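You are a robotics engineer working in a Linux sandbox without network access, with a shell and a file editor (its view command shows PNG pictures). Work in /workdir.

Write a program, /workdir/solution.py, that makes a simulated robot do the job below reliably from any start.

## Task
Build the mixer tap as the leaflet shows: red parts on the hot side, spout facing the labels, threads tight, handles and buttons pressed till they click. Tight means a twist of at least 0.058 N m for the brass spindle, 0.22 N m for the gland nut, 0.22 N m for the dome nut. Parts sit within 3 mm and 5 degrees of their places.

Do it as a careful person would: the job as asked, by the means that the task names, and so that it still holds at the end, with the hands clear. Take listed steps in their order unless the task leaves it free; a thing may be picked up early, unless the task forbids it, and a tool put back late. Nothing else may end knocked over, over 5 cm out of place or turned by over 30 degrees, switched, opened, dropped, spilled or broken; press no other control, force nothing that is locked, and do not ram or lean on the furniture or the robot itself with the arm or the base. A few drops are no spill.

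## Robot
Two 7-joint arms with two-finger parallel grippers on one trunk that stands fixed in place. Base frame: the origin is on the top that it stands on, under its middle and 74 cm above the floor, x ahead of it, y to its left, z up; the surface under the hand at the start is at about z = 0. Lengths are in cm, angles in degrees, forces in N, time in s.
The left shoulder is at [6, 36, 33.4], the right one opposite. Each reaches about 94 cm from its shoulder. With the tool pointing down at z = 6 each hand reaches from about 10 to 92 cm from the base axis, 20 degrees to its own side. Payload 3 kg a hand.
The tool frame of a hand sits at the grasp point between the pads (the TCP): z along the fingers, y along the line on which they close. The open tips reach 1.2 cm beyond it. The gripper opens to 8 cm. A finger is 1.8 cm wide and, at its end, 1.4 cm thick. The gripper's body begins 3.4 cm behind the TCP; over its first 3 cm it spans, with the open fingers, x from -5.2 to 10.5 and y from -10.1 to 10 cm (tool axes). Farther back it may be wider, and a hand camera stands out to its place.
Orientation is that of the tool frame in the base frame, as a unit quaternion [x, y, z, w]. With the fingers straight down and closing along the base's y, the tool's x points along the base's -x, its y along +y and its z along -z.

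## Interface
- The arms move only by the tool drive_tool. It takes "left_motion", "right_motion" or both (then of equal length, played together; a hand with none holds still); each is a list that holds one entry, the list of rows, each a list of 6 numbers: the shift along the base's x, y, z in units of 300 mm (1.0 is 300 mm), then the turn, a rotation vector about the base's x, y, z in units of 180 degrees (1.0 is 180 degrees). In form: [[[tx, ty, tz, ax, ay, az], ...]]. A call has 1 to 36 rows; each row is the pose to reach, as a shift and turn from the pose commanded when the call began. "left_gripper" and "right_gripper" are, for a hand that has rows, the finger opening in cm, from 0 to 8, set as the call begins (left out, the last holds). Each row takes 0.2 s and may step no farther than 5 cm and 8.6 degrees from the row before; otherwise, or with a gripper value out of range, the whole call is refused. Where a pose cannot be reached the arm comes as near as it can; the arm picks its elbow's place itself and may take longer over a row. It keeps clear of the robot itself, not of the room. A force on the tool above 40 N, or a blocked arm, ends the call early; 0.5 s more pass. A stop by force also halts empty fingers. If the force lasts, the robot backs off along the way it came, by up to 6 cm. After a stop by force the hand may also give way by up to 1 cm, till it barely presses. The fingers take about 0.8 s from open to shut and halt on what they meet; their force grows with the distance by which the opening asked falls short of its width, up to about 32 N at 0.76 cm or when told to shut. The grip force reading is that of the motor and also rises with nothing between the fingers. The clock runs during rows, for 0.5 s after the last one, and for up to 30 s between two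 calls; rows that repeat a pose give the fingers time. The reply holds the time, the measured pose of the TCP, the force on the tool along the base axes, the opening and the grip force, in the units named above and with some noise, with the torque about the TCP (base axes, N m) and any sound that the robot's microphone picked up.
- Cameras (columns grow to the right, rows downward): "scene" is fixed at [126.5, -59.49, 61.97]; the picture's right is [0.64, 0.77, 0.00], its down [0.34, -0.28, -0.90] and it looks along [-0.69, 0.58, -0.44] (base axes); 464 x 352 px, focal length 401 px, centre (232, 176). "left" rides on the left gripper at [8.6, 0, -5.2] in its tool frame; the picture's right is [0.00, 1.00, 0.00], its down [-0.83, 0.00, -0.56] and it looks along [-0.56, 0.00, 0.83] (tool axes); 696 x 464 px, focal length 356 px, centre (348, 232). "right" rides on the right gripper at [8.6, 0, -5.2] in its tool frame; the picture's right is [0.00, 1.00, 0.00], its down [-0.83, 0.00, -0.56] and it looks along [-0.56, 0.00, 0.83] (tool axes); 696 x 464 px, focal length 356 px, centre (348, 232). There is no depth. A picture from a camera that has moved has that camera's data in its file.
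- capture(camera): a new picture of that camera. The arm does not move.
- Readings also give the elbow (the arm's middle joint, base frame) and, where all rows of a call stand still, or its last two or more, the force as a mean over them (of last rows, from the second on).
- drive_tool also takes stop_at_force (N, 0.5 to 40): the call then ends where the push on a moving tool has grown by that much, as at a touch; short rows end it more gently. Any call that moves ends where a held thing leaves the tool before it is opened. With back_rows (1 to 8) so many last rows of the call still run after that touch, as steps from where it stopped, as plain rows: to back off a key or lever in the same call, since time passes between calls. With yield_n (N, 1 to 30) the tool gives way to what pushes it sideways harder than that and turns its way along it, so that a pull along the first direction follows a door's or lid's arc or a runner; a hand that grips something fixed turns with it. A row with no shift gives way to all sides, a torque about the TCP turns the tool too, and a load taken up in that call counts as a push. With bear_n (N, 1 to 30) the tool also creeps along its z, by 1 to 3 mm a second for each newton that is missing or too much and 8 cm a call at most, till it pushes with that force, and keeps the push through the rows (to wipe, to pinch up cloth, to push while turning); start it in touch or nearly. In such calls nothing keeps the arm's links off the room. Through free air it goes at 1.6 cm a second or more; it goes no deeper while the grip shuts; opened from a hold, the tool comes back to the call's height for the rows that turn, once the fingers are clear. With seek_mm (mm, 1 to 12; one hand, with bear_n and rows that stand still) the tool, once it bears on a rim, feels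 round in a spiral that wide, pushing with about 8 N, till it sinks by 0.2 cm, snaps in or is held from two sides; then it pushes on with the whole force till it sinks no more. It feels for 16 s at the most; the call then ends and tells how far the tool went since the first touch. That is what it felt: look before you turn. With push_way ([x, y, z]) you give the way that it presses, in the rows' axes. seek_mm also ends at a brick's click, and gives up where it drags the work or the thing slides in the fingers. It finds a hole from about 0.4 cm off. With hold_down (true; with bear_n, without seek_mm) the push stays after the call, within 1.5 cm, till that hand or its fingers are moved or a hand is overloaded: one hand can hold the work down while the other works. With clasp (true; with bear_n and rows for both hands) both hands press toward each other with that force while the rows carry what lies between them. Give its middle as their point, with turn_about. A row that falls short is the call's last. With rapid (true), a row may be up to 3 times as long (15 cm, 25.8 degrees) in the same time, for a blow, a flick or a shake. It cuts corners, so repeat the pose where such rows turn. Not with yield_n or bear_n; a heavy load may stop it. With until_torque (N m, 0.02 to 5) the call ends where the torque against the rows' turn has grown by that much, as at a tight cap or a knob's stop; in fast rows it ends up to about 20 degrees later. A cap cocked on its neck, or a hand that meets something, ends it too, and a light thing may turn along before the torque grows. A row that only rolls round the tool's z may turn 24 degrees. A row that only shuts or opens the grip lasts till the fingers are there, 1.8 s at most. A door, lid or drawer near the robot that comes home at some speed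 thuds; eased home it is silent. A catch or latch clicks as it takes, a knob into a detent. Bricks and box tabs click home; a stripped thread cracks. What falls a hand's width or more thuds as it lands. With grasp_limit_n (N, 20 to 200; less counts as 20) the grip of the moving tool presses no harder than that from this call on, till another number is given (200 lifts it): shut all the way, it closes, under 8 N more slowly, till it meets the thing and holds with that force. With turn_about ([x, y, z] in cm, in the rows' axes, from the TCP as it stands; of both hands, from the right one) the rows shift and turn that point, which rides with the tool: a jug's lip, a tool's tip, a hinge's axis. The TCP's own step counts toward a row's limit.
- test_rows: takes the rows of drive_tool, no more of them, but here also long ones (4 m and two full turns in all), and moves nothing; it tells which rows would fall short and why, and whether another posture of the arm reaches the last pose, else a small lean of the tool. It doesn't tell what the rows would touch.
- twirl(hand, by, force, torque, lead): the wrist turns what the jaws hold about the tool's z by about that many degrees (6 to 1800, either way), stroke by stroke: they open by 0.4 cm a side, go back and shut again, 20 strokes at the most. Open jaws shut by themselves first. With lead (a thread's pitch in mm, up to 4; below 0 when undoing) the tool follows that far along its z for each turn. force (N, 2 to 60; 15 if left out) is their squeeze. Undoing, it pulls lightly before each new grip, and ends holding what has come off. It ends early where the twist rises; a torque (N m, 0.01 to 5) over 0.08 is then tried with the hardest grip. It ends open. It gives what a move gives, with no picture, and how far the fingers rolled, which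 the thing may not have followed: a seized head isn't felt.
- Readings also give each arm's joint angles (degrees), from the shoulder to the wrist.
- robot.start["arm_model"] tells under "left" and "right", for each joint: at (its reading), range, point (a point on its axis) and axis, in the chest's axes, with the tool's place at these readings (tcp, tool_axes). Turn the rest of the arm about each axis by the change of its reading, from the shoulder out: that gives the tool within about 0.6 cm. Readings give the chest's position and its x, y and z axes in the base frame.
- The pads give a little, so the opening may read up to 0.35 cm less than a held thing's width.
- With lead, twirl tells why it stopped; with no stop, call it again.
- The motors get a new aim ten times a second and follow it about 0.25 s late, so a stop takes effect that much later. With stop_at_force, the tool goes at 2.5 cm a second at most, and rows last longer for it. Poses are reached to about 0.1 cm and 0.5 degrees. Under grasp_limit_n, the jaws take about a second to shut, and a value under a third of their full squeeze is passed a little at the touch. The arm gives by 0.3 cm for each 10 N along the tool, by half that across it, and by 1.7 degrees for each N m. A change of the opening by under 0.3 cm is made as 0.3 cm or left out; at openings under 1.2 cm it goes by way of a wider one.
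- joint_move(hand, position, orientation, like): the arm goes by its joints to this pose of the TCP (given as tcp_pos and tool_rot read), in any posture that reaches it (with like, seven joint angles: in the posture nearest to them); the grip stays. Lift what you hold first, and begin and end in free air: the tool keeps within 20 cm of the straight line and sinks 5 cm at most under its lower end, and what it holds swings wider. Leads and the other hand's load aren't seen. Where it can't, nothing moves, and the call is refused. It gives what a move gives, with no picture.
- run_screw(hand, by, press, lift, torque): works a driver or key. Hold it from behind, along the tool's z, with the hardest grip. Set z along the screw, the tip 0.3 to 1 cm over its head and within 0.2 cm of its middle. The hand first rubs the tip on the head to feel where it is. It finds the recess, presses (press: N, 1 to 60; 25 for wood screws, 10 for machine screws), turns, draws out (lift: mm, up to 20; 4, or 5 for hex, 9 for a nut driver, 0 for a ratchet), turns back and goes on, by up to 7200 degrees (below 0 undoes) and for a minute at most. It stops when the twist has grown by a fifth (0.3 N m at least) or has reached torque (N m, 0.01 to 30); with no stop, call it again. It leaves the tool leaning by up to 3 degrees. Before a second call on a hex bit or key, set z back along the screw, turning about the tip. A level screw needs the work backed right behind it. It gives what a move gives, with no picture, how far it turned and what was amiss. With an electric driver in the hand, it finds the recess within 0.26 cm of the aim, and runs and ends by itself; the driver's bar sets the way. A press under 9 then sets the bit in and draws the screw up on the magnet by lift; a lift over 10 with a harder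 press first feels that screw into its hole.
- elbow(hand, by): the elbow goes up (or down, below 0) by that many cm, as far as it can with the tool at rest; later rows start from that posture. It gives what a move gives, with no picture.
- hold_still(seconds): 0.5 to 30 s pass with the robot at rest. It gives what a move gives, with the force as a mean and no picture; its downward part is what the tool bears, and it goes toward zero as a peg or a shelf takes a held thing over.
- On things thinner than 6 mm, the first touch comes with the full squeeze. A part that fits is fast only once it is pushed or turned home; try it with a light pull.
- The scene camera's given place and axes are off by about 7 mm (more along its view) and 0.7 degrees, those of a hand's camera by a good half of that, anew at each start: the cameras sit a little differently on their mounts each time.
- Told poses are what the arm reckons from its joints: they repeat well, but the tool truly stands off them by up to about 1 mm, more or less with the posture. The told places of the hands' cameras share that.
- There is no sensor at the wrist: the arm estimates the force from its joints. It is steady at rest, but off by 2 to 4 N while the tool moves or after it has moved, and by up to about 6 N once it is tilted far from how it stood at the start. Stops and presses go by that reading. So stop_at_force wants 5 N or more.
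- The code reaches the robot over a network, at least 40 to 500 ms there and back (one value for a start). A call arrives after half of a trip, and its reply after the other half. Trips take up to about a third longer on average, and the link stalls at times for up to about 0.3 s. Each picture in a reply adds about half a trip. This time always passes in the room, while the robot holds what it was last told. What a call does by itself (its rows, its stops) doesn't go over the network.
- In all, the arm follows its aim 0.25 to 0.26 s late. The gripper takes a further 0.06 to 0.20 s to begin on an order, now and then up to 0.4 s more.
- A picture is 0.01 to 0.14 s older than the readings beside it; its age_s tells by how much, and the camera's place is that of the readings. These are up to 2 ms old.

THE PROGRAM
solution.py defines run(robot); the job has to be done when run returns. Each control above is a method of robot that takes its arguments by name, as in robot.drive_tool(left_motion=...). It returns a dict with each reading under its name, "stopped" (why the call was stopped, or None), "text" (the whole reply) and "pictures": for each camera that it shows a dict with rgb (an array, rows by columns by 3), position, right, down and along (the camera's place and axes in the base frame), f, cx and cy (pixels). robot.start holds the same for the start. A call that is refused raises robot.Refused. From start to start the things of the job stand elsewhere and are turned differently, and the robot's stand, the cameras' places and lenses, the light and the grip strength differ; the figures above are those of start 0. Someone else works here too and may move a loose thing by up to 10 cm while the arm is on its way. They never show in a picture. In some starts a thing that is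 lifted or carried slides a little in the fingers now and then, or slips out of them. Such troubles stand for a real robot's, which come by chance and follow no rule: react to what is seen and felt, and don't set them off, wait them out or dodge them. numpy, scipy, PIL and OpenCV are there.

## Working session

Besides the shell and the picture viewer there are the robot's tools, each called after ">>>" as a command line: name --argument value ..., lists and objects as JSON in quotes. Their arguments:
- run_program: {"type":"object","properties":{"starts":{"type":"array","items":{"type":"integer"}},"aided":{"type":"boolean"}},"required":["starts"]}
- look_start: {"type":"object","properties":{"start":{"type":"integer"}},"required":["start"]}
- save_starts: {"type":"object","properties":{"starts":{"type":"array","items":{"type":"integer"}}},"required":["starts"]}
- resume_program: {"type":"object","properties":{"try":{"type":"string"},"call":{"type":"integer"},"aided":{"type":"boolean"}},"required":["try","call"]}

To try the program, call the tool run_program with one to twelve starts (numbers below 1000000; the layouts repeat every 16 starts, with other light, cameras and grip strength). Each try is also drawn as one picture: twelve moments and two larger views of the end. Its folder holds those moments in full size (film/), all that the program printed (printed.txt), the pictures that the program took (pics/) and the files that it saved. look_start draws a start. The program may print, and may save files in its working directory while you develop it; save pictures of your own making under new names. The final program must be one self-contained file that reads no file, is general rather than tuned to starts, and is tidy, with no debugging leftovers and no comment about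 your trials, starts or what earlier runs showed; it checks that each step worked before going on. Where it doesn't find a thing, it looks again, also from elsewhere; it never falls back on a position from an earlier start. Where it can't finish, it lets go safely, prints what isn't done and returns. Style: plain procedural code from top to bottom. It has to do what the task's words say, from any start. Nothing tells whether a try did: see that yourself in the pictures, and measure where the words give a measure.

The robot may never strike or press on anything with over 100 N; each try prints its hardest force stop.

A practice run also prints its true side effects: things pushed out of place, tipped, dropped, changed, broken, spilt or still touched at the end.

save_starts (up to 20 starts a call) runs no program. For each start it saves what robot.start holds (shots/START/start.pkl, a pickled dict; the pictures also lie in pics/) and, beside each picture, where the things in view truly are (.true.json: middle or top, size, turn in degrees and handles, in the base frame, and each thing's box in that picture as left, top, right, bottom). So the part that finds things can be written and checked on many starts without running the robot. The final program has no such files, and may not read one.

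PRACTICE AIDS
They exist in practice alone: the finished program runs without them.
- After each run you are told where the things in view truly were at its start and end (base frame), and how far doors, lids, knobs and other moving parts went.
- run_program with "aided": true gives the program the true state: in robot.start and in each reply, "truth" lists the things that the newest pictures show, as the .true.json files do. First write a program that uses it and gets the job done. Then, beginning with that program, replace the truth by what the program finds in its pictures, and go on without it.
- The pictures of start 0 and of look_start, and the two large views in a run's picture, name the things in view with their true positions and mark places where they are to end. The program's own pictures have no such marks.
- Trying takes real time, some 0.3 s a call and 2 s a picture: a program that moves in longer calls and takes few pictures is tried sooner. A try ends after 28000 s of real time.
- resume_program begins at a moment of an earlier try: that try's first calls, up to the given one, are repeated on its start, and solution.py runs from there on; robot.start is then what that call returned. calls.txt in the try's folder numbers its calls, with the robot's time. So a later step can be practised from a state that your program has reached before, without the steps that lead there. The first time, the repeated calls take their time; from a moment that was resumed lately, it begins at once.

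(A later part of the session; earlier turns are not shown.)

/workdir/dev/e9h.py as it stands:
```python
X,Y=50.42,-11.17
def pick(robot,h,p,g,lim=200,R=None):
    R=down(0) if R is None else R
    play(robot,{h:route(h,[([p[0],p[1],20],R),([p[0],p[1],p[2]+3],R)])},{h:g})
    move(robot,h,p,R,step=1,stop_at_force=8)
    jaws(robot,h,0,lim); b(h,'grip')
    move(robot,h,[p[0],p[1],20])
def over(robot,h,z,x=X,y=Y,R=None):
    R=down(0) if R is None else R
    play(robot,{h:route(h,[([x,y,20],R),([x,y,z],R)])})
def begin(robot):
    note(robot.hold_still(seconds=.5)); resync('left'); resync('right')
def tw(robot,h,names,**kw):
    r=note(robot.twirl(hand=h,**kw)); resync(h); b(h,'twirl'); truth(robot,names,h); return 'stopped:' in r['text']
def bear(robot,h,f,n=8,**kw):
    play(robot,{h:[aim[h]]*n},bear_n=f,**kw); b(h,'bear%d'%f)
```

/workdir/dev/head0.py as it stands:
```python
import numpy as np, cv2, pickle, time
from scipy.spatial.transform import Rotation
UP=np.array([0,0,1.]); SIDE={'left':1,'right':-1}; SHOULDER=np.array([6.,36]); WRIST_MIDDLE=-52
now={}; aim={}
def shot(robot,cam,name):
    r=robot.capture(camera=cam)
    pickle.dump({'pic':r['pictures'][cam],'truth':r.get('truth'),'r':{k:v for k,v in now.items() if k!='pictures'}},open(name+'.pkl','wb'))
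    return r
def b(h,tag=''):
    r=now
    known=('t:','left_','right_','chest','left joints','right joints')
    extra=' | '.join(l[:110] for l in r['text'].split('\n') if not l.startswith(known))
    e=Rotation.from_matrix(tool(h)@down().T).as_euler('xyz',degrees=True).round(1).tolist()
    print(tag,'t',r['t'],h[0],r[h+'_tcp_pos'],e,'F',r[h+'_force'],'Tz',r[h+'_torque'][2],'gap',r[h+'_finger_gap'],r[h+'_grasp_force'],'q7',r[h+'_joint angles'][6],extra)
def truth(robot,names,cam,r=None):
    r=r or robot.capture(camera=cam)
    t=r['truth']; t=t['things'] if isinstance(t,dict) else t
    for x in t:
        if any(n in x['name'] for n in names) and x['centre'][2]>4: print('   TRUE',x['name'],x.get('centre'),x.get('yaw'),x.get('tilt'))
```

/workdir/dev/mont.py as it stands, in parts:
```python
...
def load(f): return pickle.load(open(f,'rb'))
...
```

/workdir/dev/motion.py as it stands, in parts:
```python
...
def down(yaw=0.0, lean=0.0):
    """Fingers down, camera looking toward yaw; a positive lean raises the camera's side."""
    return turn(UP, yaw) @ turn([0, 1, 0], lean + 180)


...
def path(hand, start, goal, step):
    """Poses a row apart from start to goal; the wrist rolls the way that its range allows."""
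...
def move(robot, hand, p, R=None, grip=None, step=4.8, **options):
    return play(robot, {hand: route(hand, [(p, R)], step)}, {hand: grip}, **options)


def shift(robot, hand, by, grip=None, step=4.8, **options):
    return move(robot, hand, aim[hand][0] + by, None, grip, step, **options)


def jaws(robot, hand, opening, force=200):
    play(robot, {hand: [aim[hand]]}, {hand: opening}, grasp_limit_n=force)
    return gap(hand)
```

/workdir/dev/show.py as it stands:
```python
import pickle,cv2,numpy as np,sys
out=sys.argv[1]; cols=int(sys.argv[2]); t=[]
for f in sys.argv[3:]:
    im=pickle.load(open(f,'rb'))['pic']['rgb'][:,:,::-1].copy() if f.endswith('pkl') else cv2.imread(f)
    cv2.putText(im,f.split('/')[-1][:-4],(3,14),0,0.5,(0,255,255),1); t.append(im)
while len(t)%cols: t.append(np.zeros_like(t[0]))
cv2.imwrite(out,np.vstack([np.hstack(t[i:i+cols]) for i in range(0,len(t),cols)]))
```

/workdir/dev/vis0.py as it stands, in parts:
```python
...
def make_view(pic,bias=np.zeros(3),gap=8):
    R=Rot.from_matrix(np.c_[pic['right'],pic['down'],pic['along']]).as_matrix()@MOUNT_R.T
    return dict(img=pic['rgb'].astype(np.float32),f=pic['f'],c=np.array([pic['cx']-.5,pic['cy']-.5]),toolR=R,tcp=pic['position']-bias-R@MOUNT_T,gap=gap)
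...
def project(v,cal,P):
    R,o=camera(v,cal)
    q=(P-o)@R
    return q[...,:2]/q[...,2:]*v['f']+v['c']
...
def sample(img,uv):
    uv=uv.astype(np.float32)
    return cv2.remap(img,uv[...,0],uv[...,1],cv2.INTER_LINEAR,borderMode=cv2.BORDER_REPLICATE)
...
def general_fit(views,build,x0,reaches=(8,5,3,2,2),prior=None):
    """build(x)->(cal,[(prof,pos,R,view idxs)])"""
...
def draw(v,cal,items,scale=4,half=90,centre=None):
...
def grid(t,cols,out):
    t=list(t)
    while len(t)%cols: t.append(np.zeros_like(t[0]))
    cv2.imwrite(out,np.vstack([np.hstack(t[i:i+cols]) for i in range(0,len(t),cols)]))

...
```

View /workdir/v/a.png

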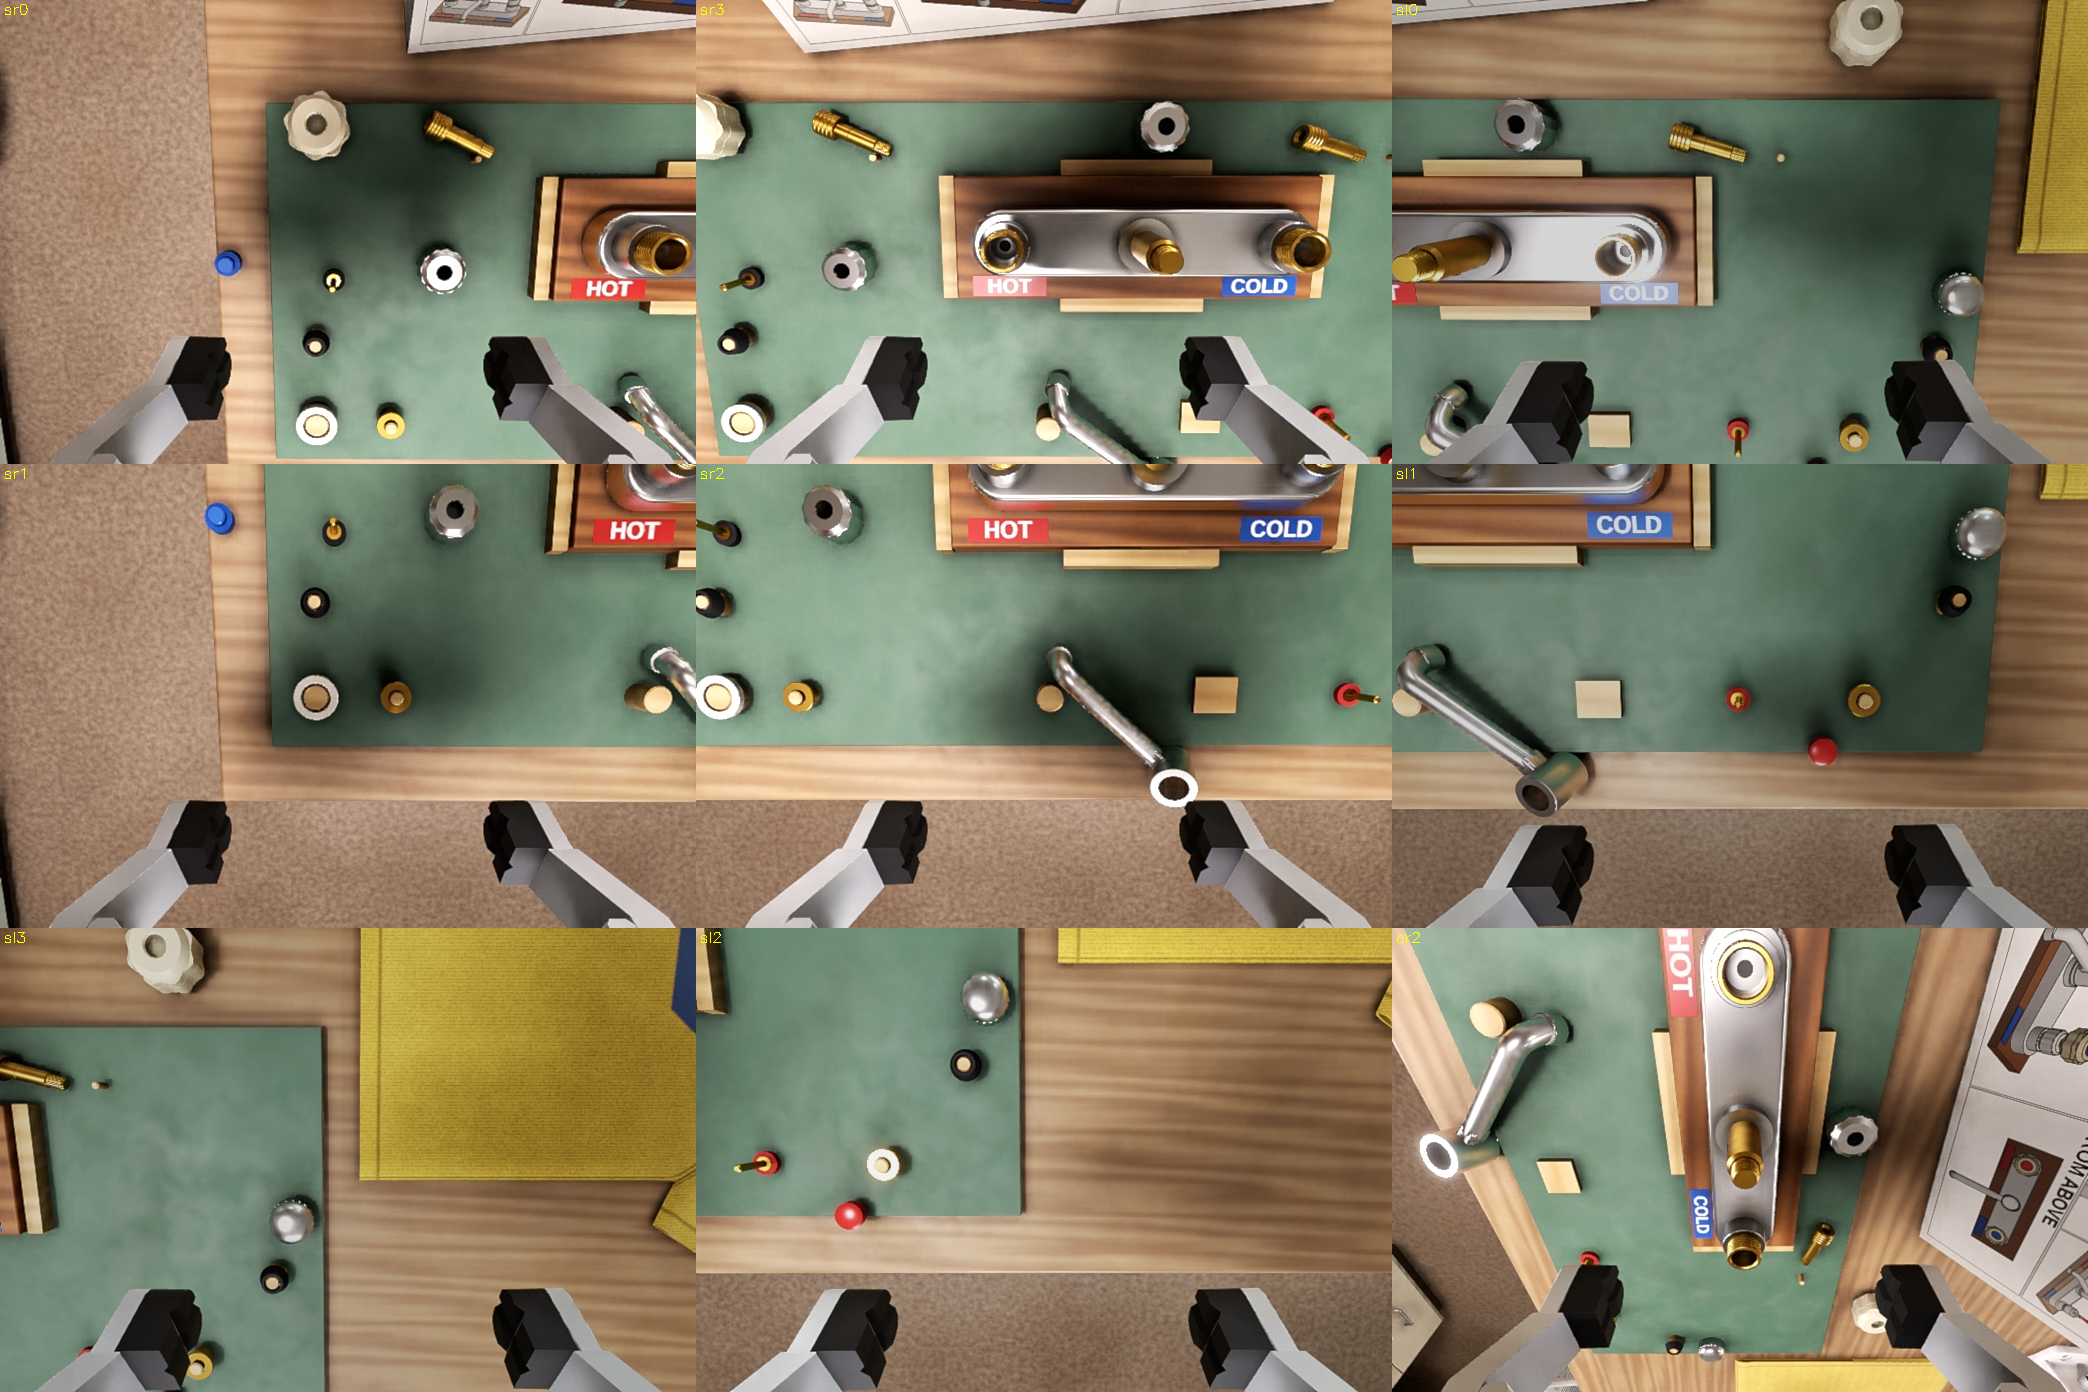

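```bash
cd /workdir; python - <<'E'
import pickle,glob,json
seen=set()
for f in sorted(glob.glob('runs/013_*/*.pkl'))+sorted(glob.glob('runs/003*/*.pkl')):
    d=pickle.load(open(f,'rb')); t=d.get('truth')
    if not t: continue
    t=t['things'] if isinstance(t,dict) else t
    for q in t:
        if any(k in q['name'] for k in ('leaf','board','mat','body','peg','sheet','stand')):
            k=(f.split('/')[1],q['name'])
            if k not in seen: seen.add(k); print(k,{a:b for a,b in q.items() if a not in('name','box')})
for i in range(16):
  for c in ('scene','left','right'):
    for q in json.load(open(f'shots/{i}/pics/000_{c}.true.json'))['things']:
        if 'leaf' in q['name']: print(i,q)
E
python - <<'E'
import cv2,numpy as np
t=[cv2.resize(cv2.imread(f'/workdir/shots/{i}/pics/000_scene.png')[90:340,20:350],None,fx=1.5,fy=1.5,interpolation=cv2.INTER_CUBIC) for i in range(16)]
cv2.imwrite('/workdir/v/a.png',np.vstack([np.hstack(t[i:i+4]) for i in range(0,16,4)]))
E
```

```text
('013_start12', 'mixer body') {'centre': [50.5, -6.0, 5.9], 'size': [29.0, 10.0, 9.9], 'yaw': 90.0, 'tilt': 0, 'foot_top_z': [0.9, 10.8]}
('013_start2', 'mixer body') {'centre': [50.5, -6.0, 5.9], 'size': [29.0, 10.0, 9.9], 'yaw': 90.0, 'tilt': 0, 'foot_top_z': [0.9, 10.8]}
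('013_start2', 'tap board') {'centre': [55.5, -6.0, 1.6], 'size': [76.0, 32.0, 3.1], 'yaw': 90.0, 'tilt': 0, 'foot_top_z': [0.0, 3.1]}
('013_start3', 'mixer body') {'centre': [50.5, -6.0, 5.9], 'size': [29.0, 10.0, 9.9], 'yaw': 90.0, 'tilt': 0, 'foot_top_z': [0.9, 10.8]}
('013_start3', 'tap board') {'centre': [55.5, -6.0, 1.6], 'size': [76.0, 32.0, 3.1], 'yaw': 90.0, 'tilt': 0, 'foot_top_z': [0.0, 3.1]}
('013_start6', 'mixer body') {'centre': [50.5, -6.0, 5.9], 'size': [29.0, 10.0, 9.9], 'yaw': 90.0, 'tilt': 0, 'foot_top_z': [0.9, 10.8]}
```

View /workdir/v/a.png

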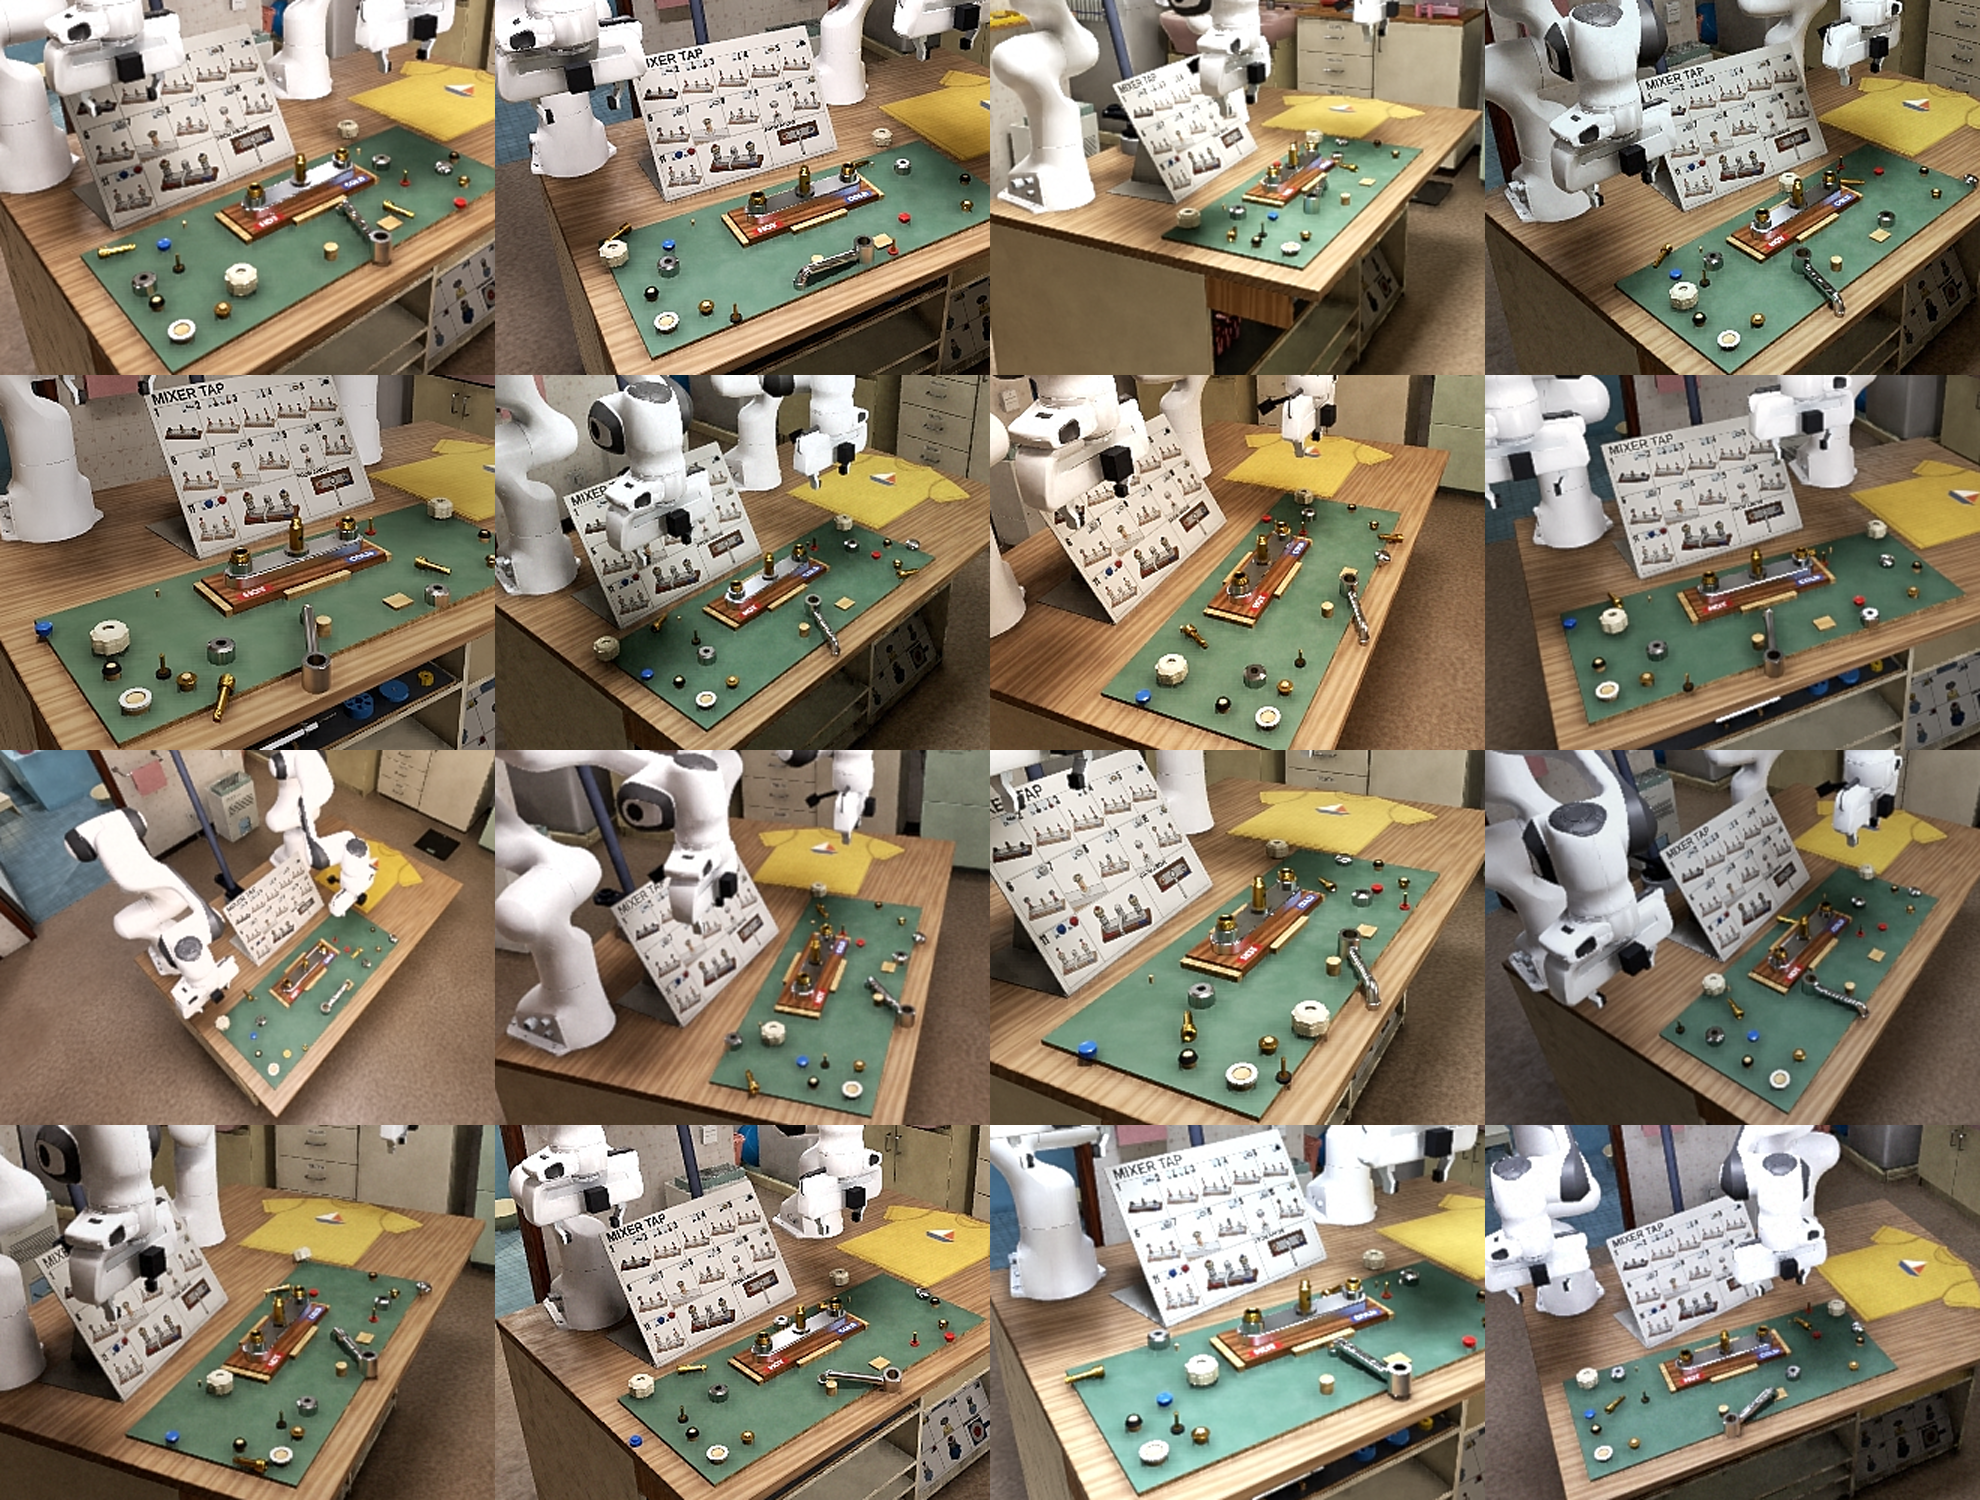

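```bash
cd /workdir; cat > dev/r1.py <<'E'
import sys; sys.path.insert(0,'dev')
from vis0 import *
import pickle
out=[]
for s in (0,1,2,3,4,6,12,13):
    X,Y=np.meshgrid(np.arange(22,56,1/8),np.arange(-50,45,1/8),indexing='ij')
    P=np.dstack([X,Y,0*X]); im=np.zeros(X.shape+(3,),np.float32); best=np.full(X.shape,1e9)
    for n in ('sr0','sr3','sl0','sl3','cr1','cl1','cr3','cl3'):
        v=make_view(pickle.load(open(f'runs/013_start{s}/{n}.pkl','rb'))['pic'])
        uv=project(v,np.zeros(6),P); d=np.hypot(uv[...,0]-348,uv[...,1]-200)+(2000 if n[0]=='c' else 0)
        ok=(uv[...,0]>0)&(uv[...,0]<695)&(uv[...,1]>0)&(uv[...,1]<335)&(d<best)
        im[ok]=sample(v['img'],uv)[ok]; best[ok]=d[ok]
    im=im[:,:,::-1].astype(np.uint8).copy()
    for x in range(25,56,5): cv2.line(im,(0,(x-22)*8),(760,(x-22)*8),(255,255,0),1); cv2.putText(im,str(x),(0,(x-22)*8),0,.4,(0,255,255))
    for y in range(-40,45,10): cv2.line(im,((y+50)*8,0),((y+50)*8,300),(255,255,0),1); cv2.putText(im,str(y),((y+50)*8,268),0,.4,(0,255,255))
    cv2.putText(im,'L%d'%s,(700,20),0,.7,(0,0,255),2)
    out.append(im)
grid(out,2,'v/a.png')
E
python dev/r1.py
```

```text
(no output)
```

View /workdir/v/a.png

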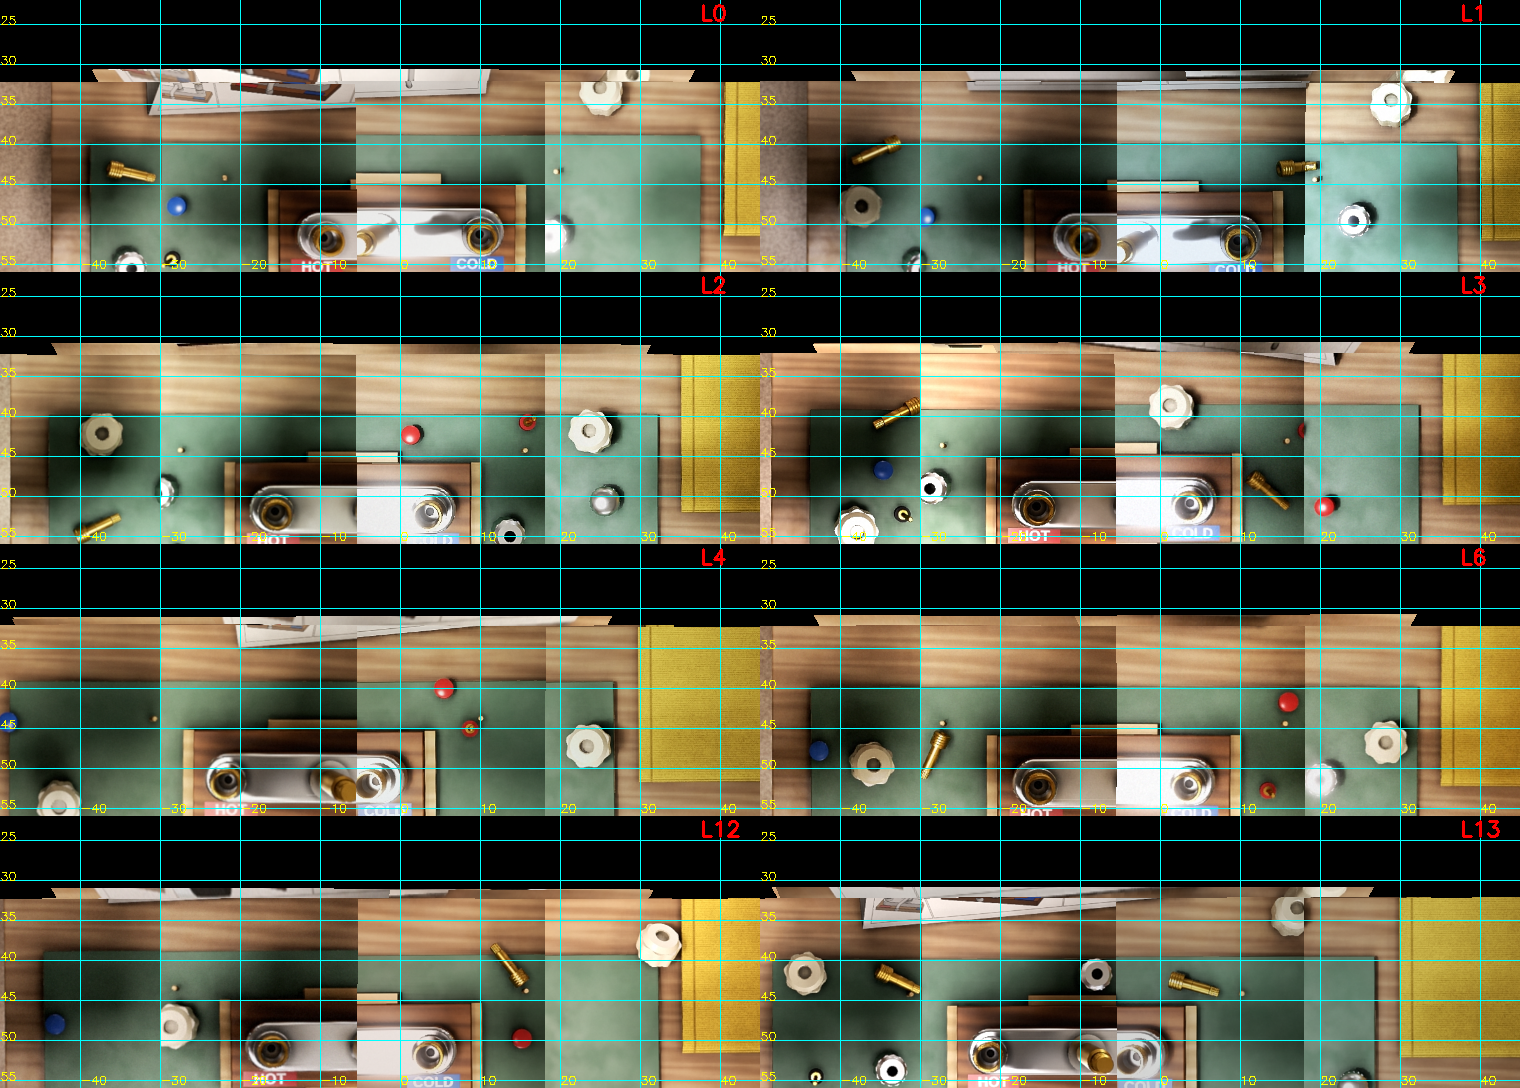

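```bash
cd /workdir; cat > dev/m3.py <<'E'
import sys; sys.path.insert(0,'dev')
from vis0 import *
import pickle
np.set_printoptions(suppress=True,linewidth=200)
bias=np.array([0.018,0.011,-0.09])
cal=np.array([-0.00111,0.00116,-0.0014,0.44,-0.189,-0.371])
def L(n): return make_view(pickle.load(open(f'runs/{n}.pkl','rb'))['pic'],bias)
V=[L(n) for n in ('004_start0/spout_a','004_start0/spout_b','013_start0/sr2')]
def build(x):
    R=Rot.from_rotvec([x[-2]*.1,x[-1]*.1,0]).as_matrix(); a,b,e=x[3:6]
    return cal,[([(a,e,1),(b,e,1),(b,0,1),(a,0,1)],x[:3],R,range(len(V)))]
x0=np.array([71.9,-1.56,.7,1.12,1.8,4.4,0,0])
x,s=general_fit(V,build,x0,(8,6,4,3,2,2),prior=np.array([1,1,1,.1,.1,.05,1,1]))
print(x.round(2))
c,it=build(x); R=it[0][2]@Rot.from_euler('z',165,degrees=True).as_matrix(); p=x[:3]
out=[]
for v in V:
    im=draw(v,cal,it,2.5,150,np.array([66,0,3.]))
    cs=project(v,cal,np.array([66,0,3.])).round()
    for u in range(0,16,1):
        for h in range(0,6):
            q=(project(v,cal,p+R@[u,0,h])-cs+150)*2.5
            cv2.circle(im,tuple(int(round(k)) for k in q),2,(0,0,255) if u%5 else (255,255,0),-1)
    out.append(im)
grid(out,3,'v/a.png')
E
python dev/m3.py
```

```text
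[72.02 -1.61  0.94  1.13  1.76  3.75 -0.2  -0.51]
```

View /workdir/v/a.png

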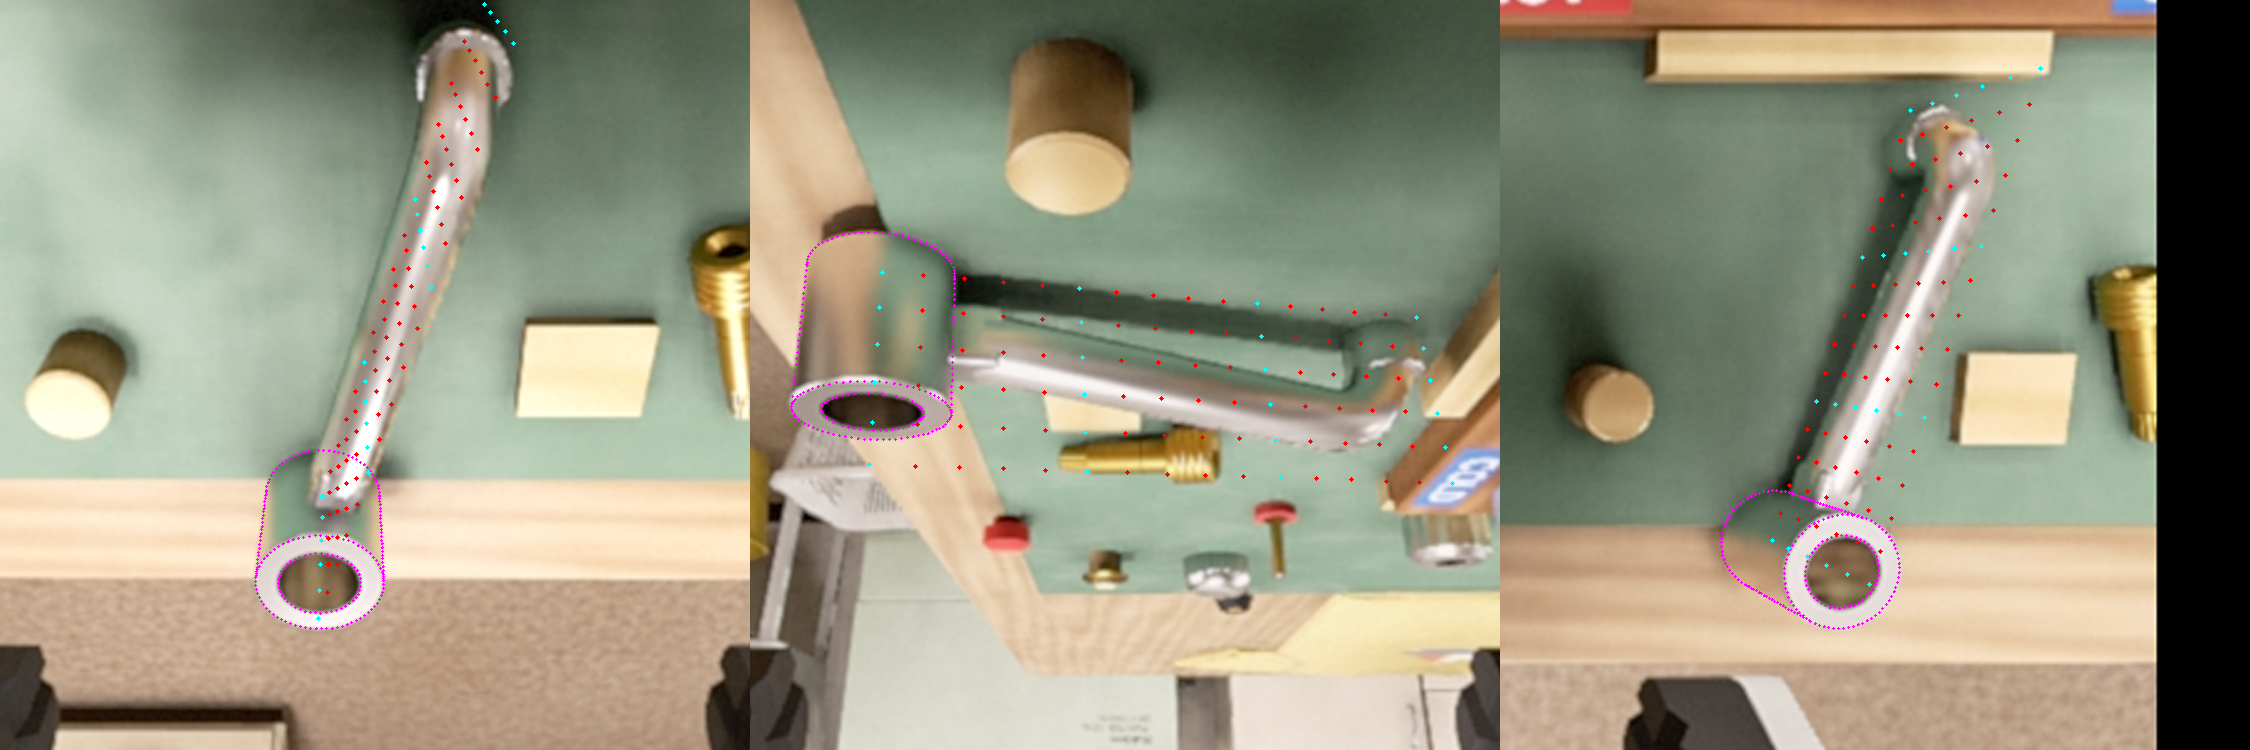

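```bash
cd /workdir; cat > dev/e11.py <<'E'
def run(robot):
    begin(robot); h='right'; X,Y=50.5,-1.0
    move(robot,'left',[50,40,35])
    pick(robot,h,[67,-35,2.8],5.5,20); shot(robot,h,'s_held')
    over(robot,h,12.2,X,Y,down(45)); truth(robot,['seal'],h,shot(robot,h,'s_over'))
    shift(robot,h,[0,0,-4.4],step=.3,stop_at_force=6); b(h,'in'); truth(robot,['seal'],h)
    jaws(robot,h,5); shift(robot,h,[0,0,8]); truth(robot,['seal','body'],h,shot(robot,h,'s_done'))
    R=Rotation.from_rotvec([-.02,-.051,0]).as_matrix()@down(165)
    pick(robot,h,np.array([72.02,-1.61,.94])-R[:,2]*3.3,6,200,R); truth(robot,['spout'],h,shot(robot,h,'p_held'))
    over(robot,h,14.8,X,Y,down(0)); truth(robot,['spout'],h,shot(robot,h,'p_over'))
    shift(robot,h,[0,0,-6.4],step=.3,stop_at_force=6); b(h,'in'); truth(robot,['spout','seal'],h)
    bear(robot,h,10); truth(robot,['spout','seal'],h)
    jaws(robot,h,6); shift(robot,h,[0,0,8]); truth(robot,['spout','seal','body'],h,shot(robot,h,'p_done'))
    move(robot,h,[45,-42,30]); h='left'
    pick(robot,h,[61,27.8,2.3],5.5); shot(robot,h,'d_held')
    over(robot,h,13,X,Y,down(0)); truth(robot,['dome'],h,shot(robot,h,'d_over'))
    shift(robot,h,[0,0,-2.5],step=.3,stop_at_force=6); b(h,'in'); truth(robot,['dome'],h)
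    for k in range(6):
        if tw(robot,h,['dome','spout'],by=360,force=25,torque=0.26,lead=1.5): break
    for t in (.35,.45,.6,.8,1.1): tw(robot,h,['dome','spout'],by=60,force=25,torque=t,lead=1.5)
    shift(robot,h,[0,0,8],grip=5); truth(robot,['dome','spout','body'],h,shot(robot,h,'d_done'))
E
cat dev/head0.py dev/motion.py dev/e9h.py dev/e11.py > solution.py
```

```text
(no output)
```

>>> run_program --starts '[0]' --aided true

```text
start 0: the program ran to its end; ended at 96 s after 53 calls; force stops 0; side effects: none; picture: runs/014_start0/film.png
truly, at the start (base frame, cm): red jumper valve middle [59.3, 18.1, 2.5], turned -21.0 degrees; brass washer middle [67.0, -28.5, 2.2], turned 90.0 degrees; cone packing middle [59.5, -35.0, 2.3], turned 90.0 degrees; black jumper valve middle [53.9, -28.5, 2.5], turned 155.0 degrees; brass washer middle [67.0, 26.5, 2.2], turned 90.0 degrees; cone packing middle [59.5, 33.0, 2.3], turned 90.0 degrees; spout seal middle [67.0, -35.0, 2.2], turned 90.0 degrees; swivel spout middle [65.7, 0.1, 2.9], turned -105.0 degrees; brass spindle middle [43.5, -34.1, 1.7], turned 168.0 degrees; gland nut middle [54.5, -34.5, 2.0], turned -150.0 degrees; fluted handle middle [64.0, -23.3, 2.6], turned 96.0 degrees; red index button middle [71.4, 19.7, 1.7], turned 177.0 degrees; brass spindle middle [65.6, 9.6, 1.7], turned 110.0 degrees; gland nut middle [51.3, 19.6, 2.0], turned 91.0 degrees; fluted handle middle [34.9, 25.2, 1.7], turned -141.0 degrees; blue index button middle [47.4, -27.7, 1.7], turned 146.0 degrees
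truly, at the end (base frame, cm): red jumper valve middle [59.3, 18.1, 2.5], turned -21.0 degrees; brass washer middle [67.0, -28.5, 2.2], turned 90.0 degrees; cone packing middle [59.5, -35.0, 2.3], turned 90.0 degrees; black jumper valve middle [53.9, -28.5, 2.5], turned 155.0 degrees; spout seal middle [67.3, -34.8, 2.3], turned 78.0 degrees; swivel spout middle [56.2, -4.3, 4.5], turned -36.0 degrees; brass spindle middle [43.5, -34.1, 1.7], turned 168.0 degrees; gland nut middle [54.5, -34.5, 2.0], turned -150.0 degrees; fluted handle middle [64.0, -23.3, 2.6], turned 96.0 degrees; red index button middle [71.4, 19.7, 1.7], turned 177.0 degrees; brass spindle middle [65.6, 9.6, 1.7], turned 110.0 degrees; gland nut middle [51.3, 19.6, 2.0], turned 91.0 degrees; fluted handle middle [34.9, 25.2, 1.7], turned -141.0 degrees; blue index button middle [47.4, -27.7, 1.7], turned 146.0 degrees; dome nut middle [41.5, 7.6, 1.9], turned -16.0 degrees; mixer body middle [50.5, -1.0, 5.9], turned 90.0 degrees
p t 27.0 r [71.88, -1.59, 4.24] [0.7, 2.9, 165.0] F [-0.6, -0.5, 0.9] Tz 0.02 gap 3.57 32.1 q7 -121.7 
   TRUE swivel spout [66.3, -0.3, 16.4] -104.0 23
   TRUE swivel spout [56.4, -0.8, 11.5] 91.0 20
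in t 36.6 r [50.59, -0.95, 14.45] [-0.1, -0.1, 0.0] F [0.3, 0.0, 0.8] Tz 0.03 gap 3.57 32.5 q7 42.3 stopped in row 3 (right hand): the force on the tool changed by as much as was asked; the commanded pose now l
   TRUE swivel spout [56.4, -0.8, 11.2] 91.0 20
bear10 t 39.2 r [50.66, -0.98, 14.43] [0.0, -0.5, -0.1] F [-0.1, -1.4, 9.6] Tz -0.01 gap 3.57 32.1 q7 42.5 
   TRUE swivel spout [56.5, -0.8, 11.2] 91.0 20
   TRUE swivel spout [56.7, -0.7, 7.6] 93.0 44
grip t 51.8 l [61.0, 27.81, 2.24] [0.0, 0.0, 0.0] F [-0.5, 0.8, 0.4] Tz 0.08 gap 3.55 31.9 q7 7.2 
   TRUE dome nut [50.1, -1.0, 12.6] -62.0 48
in t 57.7 l [50.43, -1.01, 12.98] [0.1, 0.1, 0.0] F [-1.3, -0.2, 1.0] Tz 0.0 gap 3.49 30.4 q7 43.8 stopped in row 3 (left hand): the force on the tool changed by as much as was asked; the commanded pose now li
   TRUE dome nut [50.1, -1.0, 12.6] -62.0 48
twirl t 81.7 l [50.54, -0.96, 12.79] [0.3, 0.5, -80.1] F [-0.3, 0.3, -0.1] Tz 0.04 gap 0.0 2.5 q7 -29.6 fingers rolled: 260.0 | strokes: 2 | stopped: the grip shut on nothing
   TRUE swivel spout [56.2, -4.3, 4.5] -36.0 107
twirl t 84.2 l [50.54, -0.96, 12.79] [0.3, 0.5, -80.1] F [-0.3, 0.3, -0.1] Tz 0.04 gap 0.0 2.8 q7 -29.6 fingers rolled: 0.0 | strokes: 0 | stopped: the jaws are shut, and hold nothing
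   TRUE swivel spout [56.2, -4.3, 4.5] -36.0 107
twirl t 86.8 l [50.54, -0.96, 12.79] [0.3, 0.5, -80.1] F [-0.2, 0.3, -0.1] Tz 0.04 gap 0.0 3.4 q7 -29.6 fingers rolled: 0.0 | strokes: 0 | stopped: the jaws are shut, and hold nothing
   TRUE swivel spout [56.2, -4.3, 4.5] -36.0 107
twirl t 89.3 l [50.54, -0.96, 12.79] [0.3, 0.5, -80.1] F [-0.3, 0.4, -0.1] Tz 0.03 gap 0.0 3.1 q7 -29.6 fingers rolled: 0.0 | strokes: 0 | stopped: the jaws are shut, and hold nothing
   TRUE swivel spout [56.2, -4.3, 4.5] -36.0 107
twirl t 91.8 l [50.54, -0.96, 12.79] [0.3, 0.5, -80.1] F [-0.3, 0.4, -0.1] Tz 0.04 gap 0.0 2.5 q7 -29.6 fingers rolled: 0.0 | strokes: 0 | stopped: the jaws are shut, and hold nothing
   TRUE swivel spout [56.2, -4.3, 4.5] -36.0 107
twirl t 94.3 l [50.54, -0.96, 12.79] [0.3, 0.5, -80.1] F [-0.3, 0.3, -0.1] Tz 0.04 gap 0.0 2.7 q7 -29.6 fingers rolled: 0.0 | strokes: 0 | stopped: the jaws are shut, and hold nothing
   TRUE swivel spout [56.2, -4.3, 4.5] -36.0 107
   TRUE swivel spout [56.2, -4.3, 4.5] -36.0 107
```

```bash
cd /workdir; cut -c1-260 runs/014_start0/printed.txt | head -40;  python dev/show.py v/a.png 3 runs/014_start0/{s_held,s_over,s_done,p_held,p_over,p_done,d_held,d_over,d_done}.pkl
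```

```text
grip t 9.5 r [67.0, -35.02, 2.81] [0.0, 0.1, 0.1] F [-0.1, -0.3, 0.5] Tz 0.0 gap 3.53 18.5 q7 1.4 
in t 15.9 r [50.52, -0.98, 12.02] [-0.2, -0.2, 45.0] F [-1.3, -0.3, 1.4] Tz 0.1 gap 0.0 0.0 q7 1.1 stopped in row 3 (right hand): the force on the tool changed by as much as was asked; the commanded pose now l
grip t 27.0 r [71.88, -1.59, 4.24] [0.7, 2.9, 165.0] F [-0.6, -0.5, 0.9] Tz 0.02 gap 3.57 32.1 q7 -121.7 
   TRUE swivel spout [66.3, -0.3, 16.4] -104.0 23
   TRUE swivel spout [56.4, -0.8, 11.5] 91.0 20
in t 36.6 r [50.59, -0.95, 14.45] [-0.1, -0.1, 0.0] F [0.3, 0.0, 0.8] Tz 0.03 gap 3.57 32.5 q7 42.3 stopped in row 3 (right hand): the force on the tool changed by as much as was asked; the commanded pose now l
   TRUE swivel spout [56.4, -0.8, 11.2] 91.0 20
bear10 t 39.2 r [50.66, -0.98, 14.43] [0.0, -0.5, -0.1] F [-0.1, -1.4, 9.6] Tz -0.01 gap 3.57 32.1 q7 42.5 
   TRUE swivel spout [56.5, -0.8, 11.2] 91.0 20
   TRUE swivel spout [56.7, -0.7, 7.6] 93.0 44
grip t 51.8 l [61.0, 27.81, 2.24] [0.0, 0.0, 0.0] F [-0.5, 0.8, 0.4] Tz 0.08 gap 3.55 31.9 q7 7.2 
   TRUE dome nut [50.1, -1.0, 12.6] -62.0 48
in t 57.7 l [50.43, -1.01, 12.98] [0.1, 0.1, 0.0] F [-1.3, -0.2, 1.0] Tz 0.0 gap 3.49 30.4 q7 43.8 stopped in row 3 (left hand): the force on the tool changed by as much as was asked; the commanded pose now li
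   TRUE dome nut [50.1, -1.0, 12.6] -62.0 48
twirl t 81.7 l [50.54, -0.96, 12.79] [0.3, 0.5, -80.1] F [-0.3, 0.3, -0.1] Tz 0.04 gap 0.0 2.5 q7 -29.6 fingers rolled: 260.0 | strokes: 2 | stopped: the grip shut on nothing
   TRUE swivel spout [56.2, -4.3, 4.5] -36.0 107
twirl t 84.2 l [50.54, -0.96, 12.79] [0.3, 0.5, -80.1] F [-0.3, 0.3, -0.1] Tz 0.04 gap 0.0 2.8 q7 -29.6 fingers rolled: 0.0 | strokes: 0 | stopped: the jaws are shut, and hold nothing
   TRUE swivel spout [56.2, -4.3, 4.5] -36.0 107
twirl t 86.8 l [50.54, -0.96, 12.79] [0.3, 0.5, -80.1] F [-0.2, 0.3, -0.1] Tz 0.04 gap 0.0 3.4 q7 -29.6 fingers rolled: 0.0 | strokes: 0 | stopped: the jaws are shut, and hold nothing
   TRUE swivel spout [56.2, -4.3, 4.5] -36.0 107
twirl t 89.3 l [50.54, -0.96, 12.79] [0.3, 0.5, -80.1] F [-0.3, 0.4, -0.1] Tz 0.03 gap 0.0 3.1 q7 -29.6 fingers rolled: 0.0 | strokes: 0 | stopped: the jaws are shut, and hold nothing
   TRUE swivel spout [56.2, -4.3, 4.5] -36.0 107
twirl t 91.8 l [50.54, -0.96, 12.79] [0.3, 0.5, -80.1] F [-0.3, 0.4, -0.1] Tz 0.04 gap 0.0 2.5 q7 -29.6 fingers rolled: 0.0 | strokes: 0 | stopped: the jaws are shut, and hold nothing
   TRUE swivel spout [56.2, -4.3, 4.5] -36.0 107
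twirl t 94.3 l [50.54, -0.96, 12.79] [0.3, 0.5, -80.1] F [-0.3, 0.3, -0.1] Tz 0.04 gap 0.0 2.7 q7 -29.6 fingers rolled: 0.0 | strokes: 0 | stopped: the jaws are shut, and hold nothing
   TRUE swivel spout [56.2, -4.3, 4.5] -36.0 107
   TRUE swivel spout [56.2, -4.3, 4.5] -36.0 107
```

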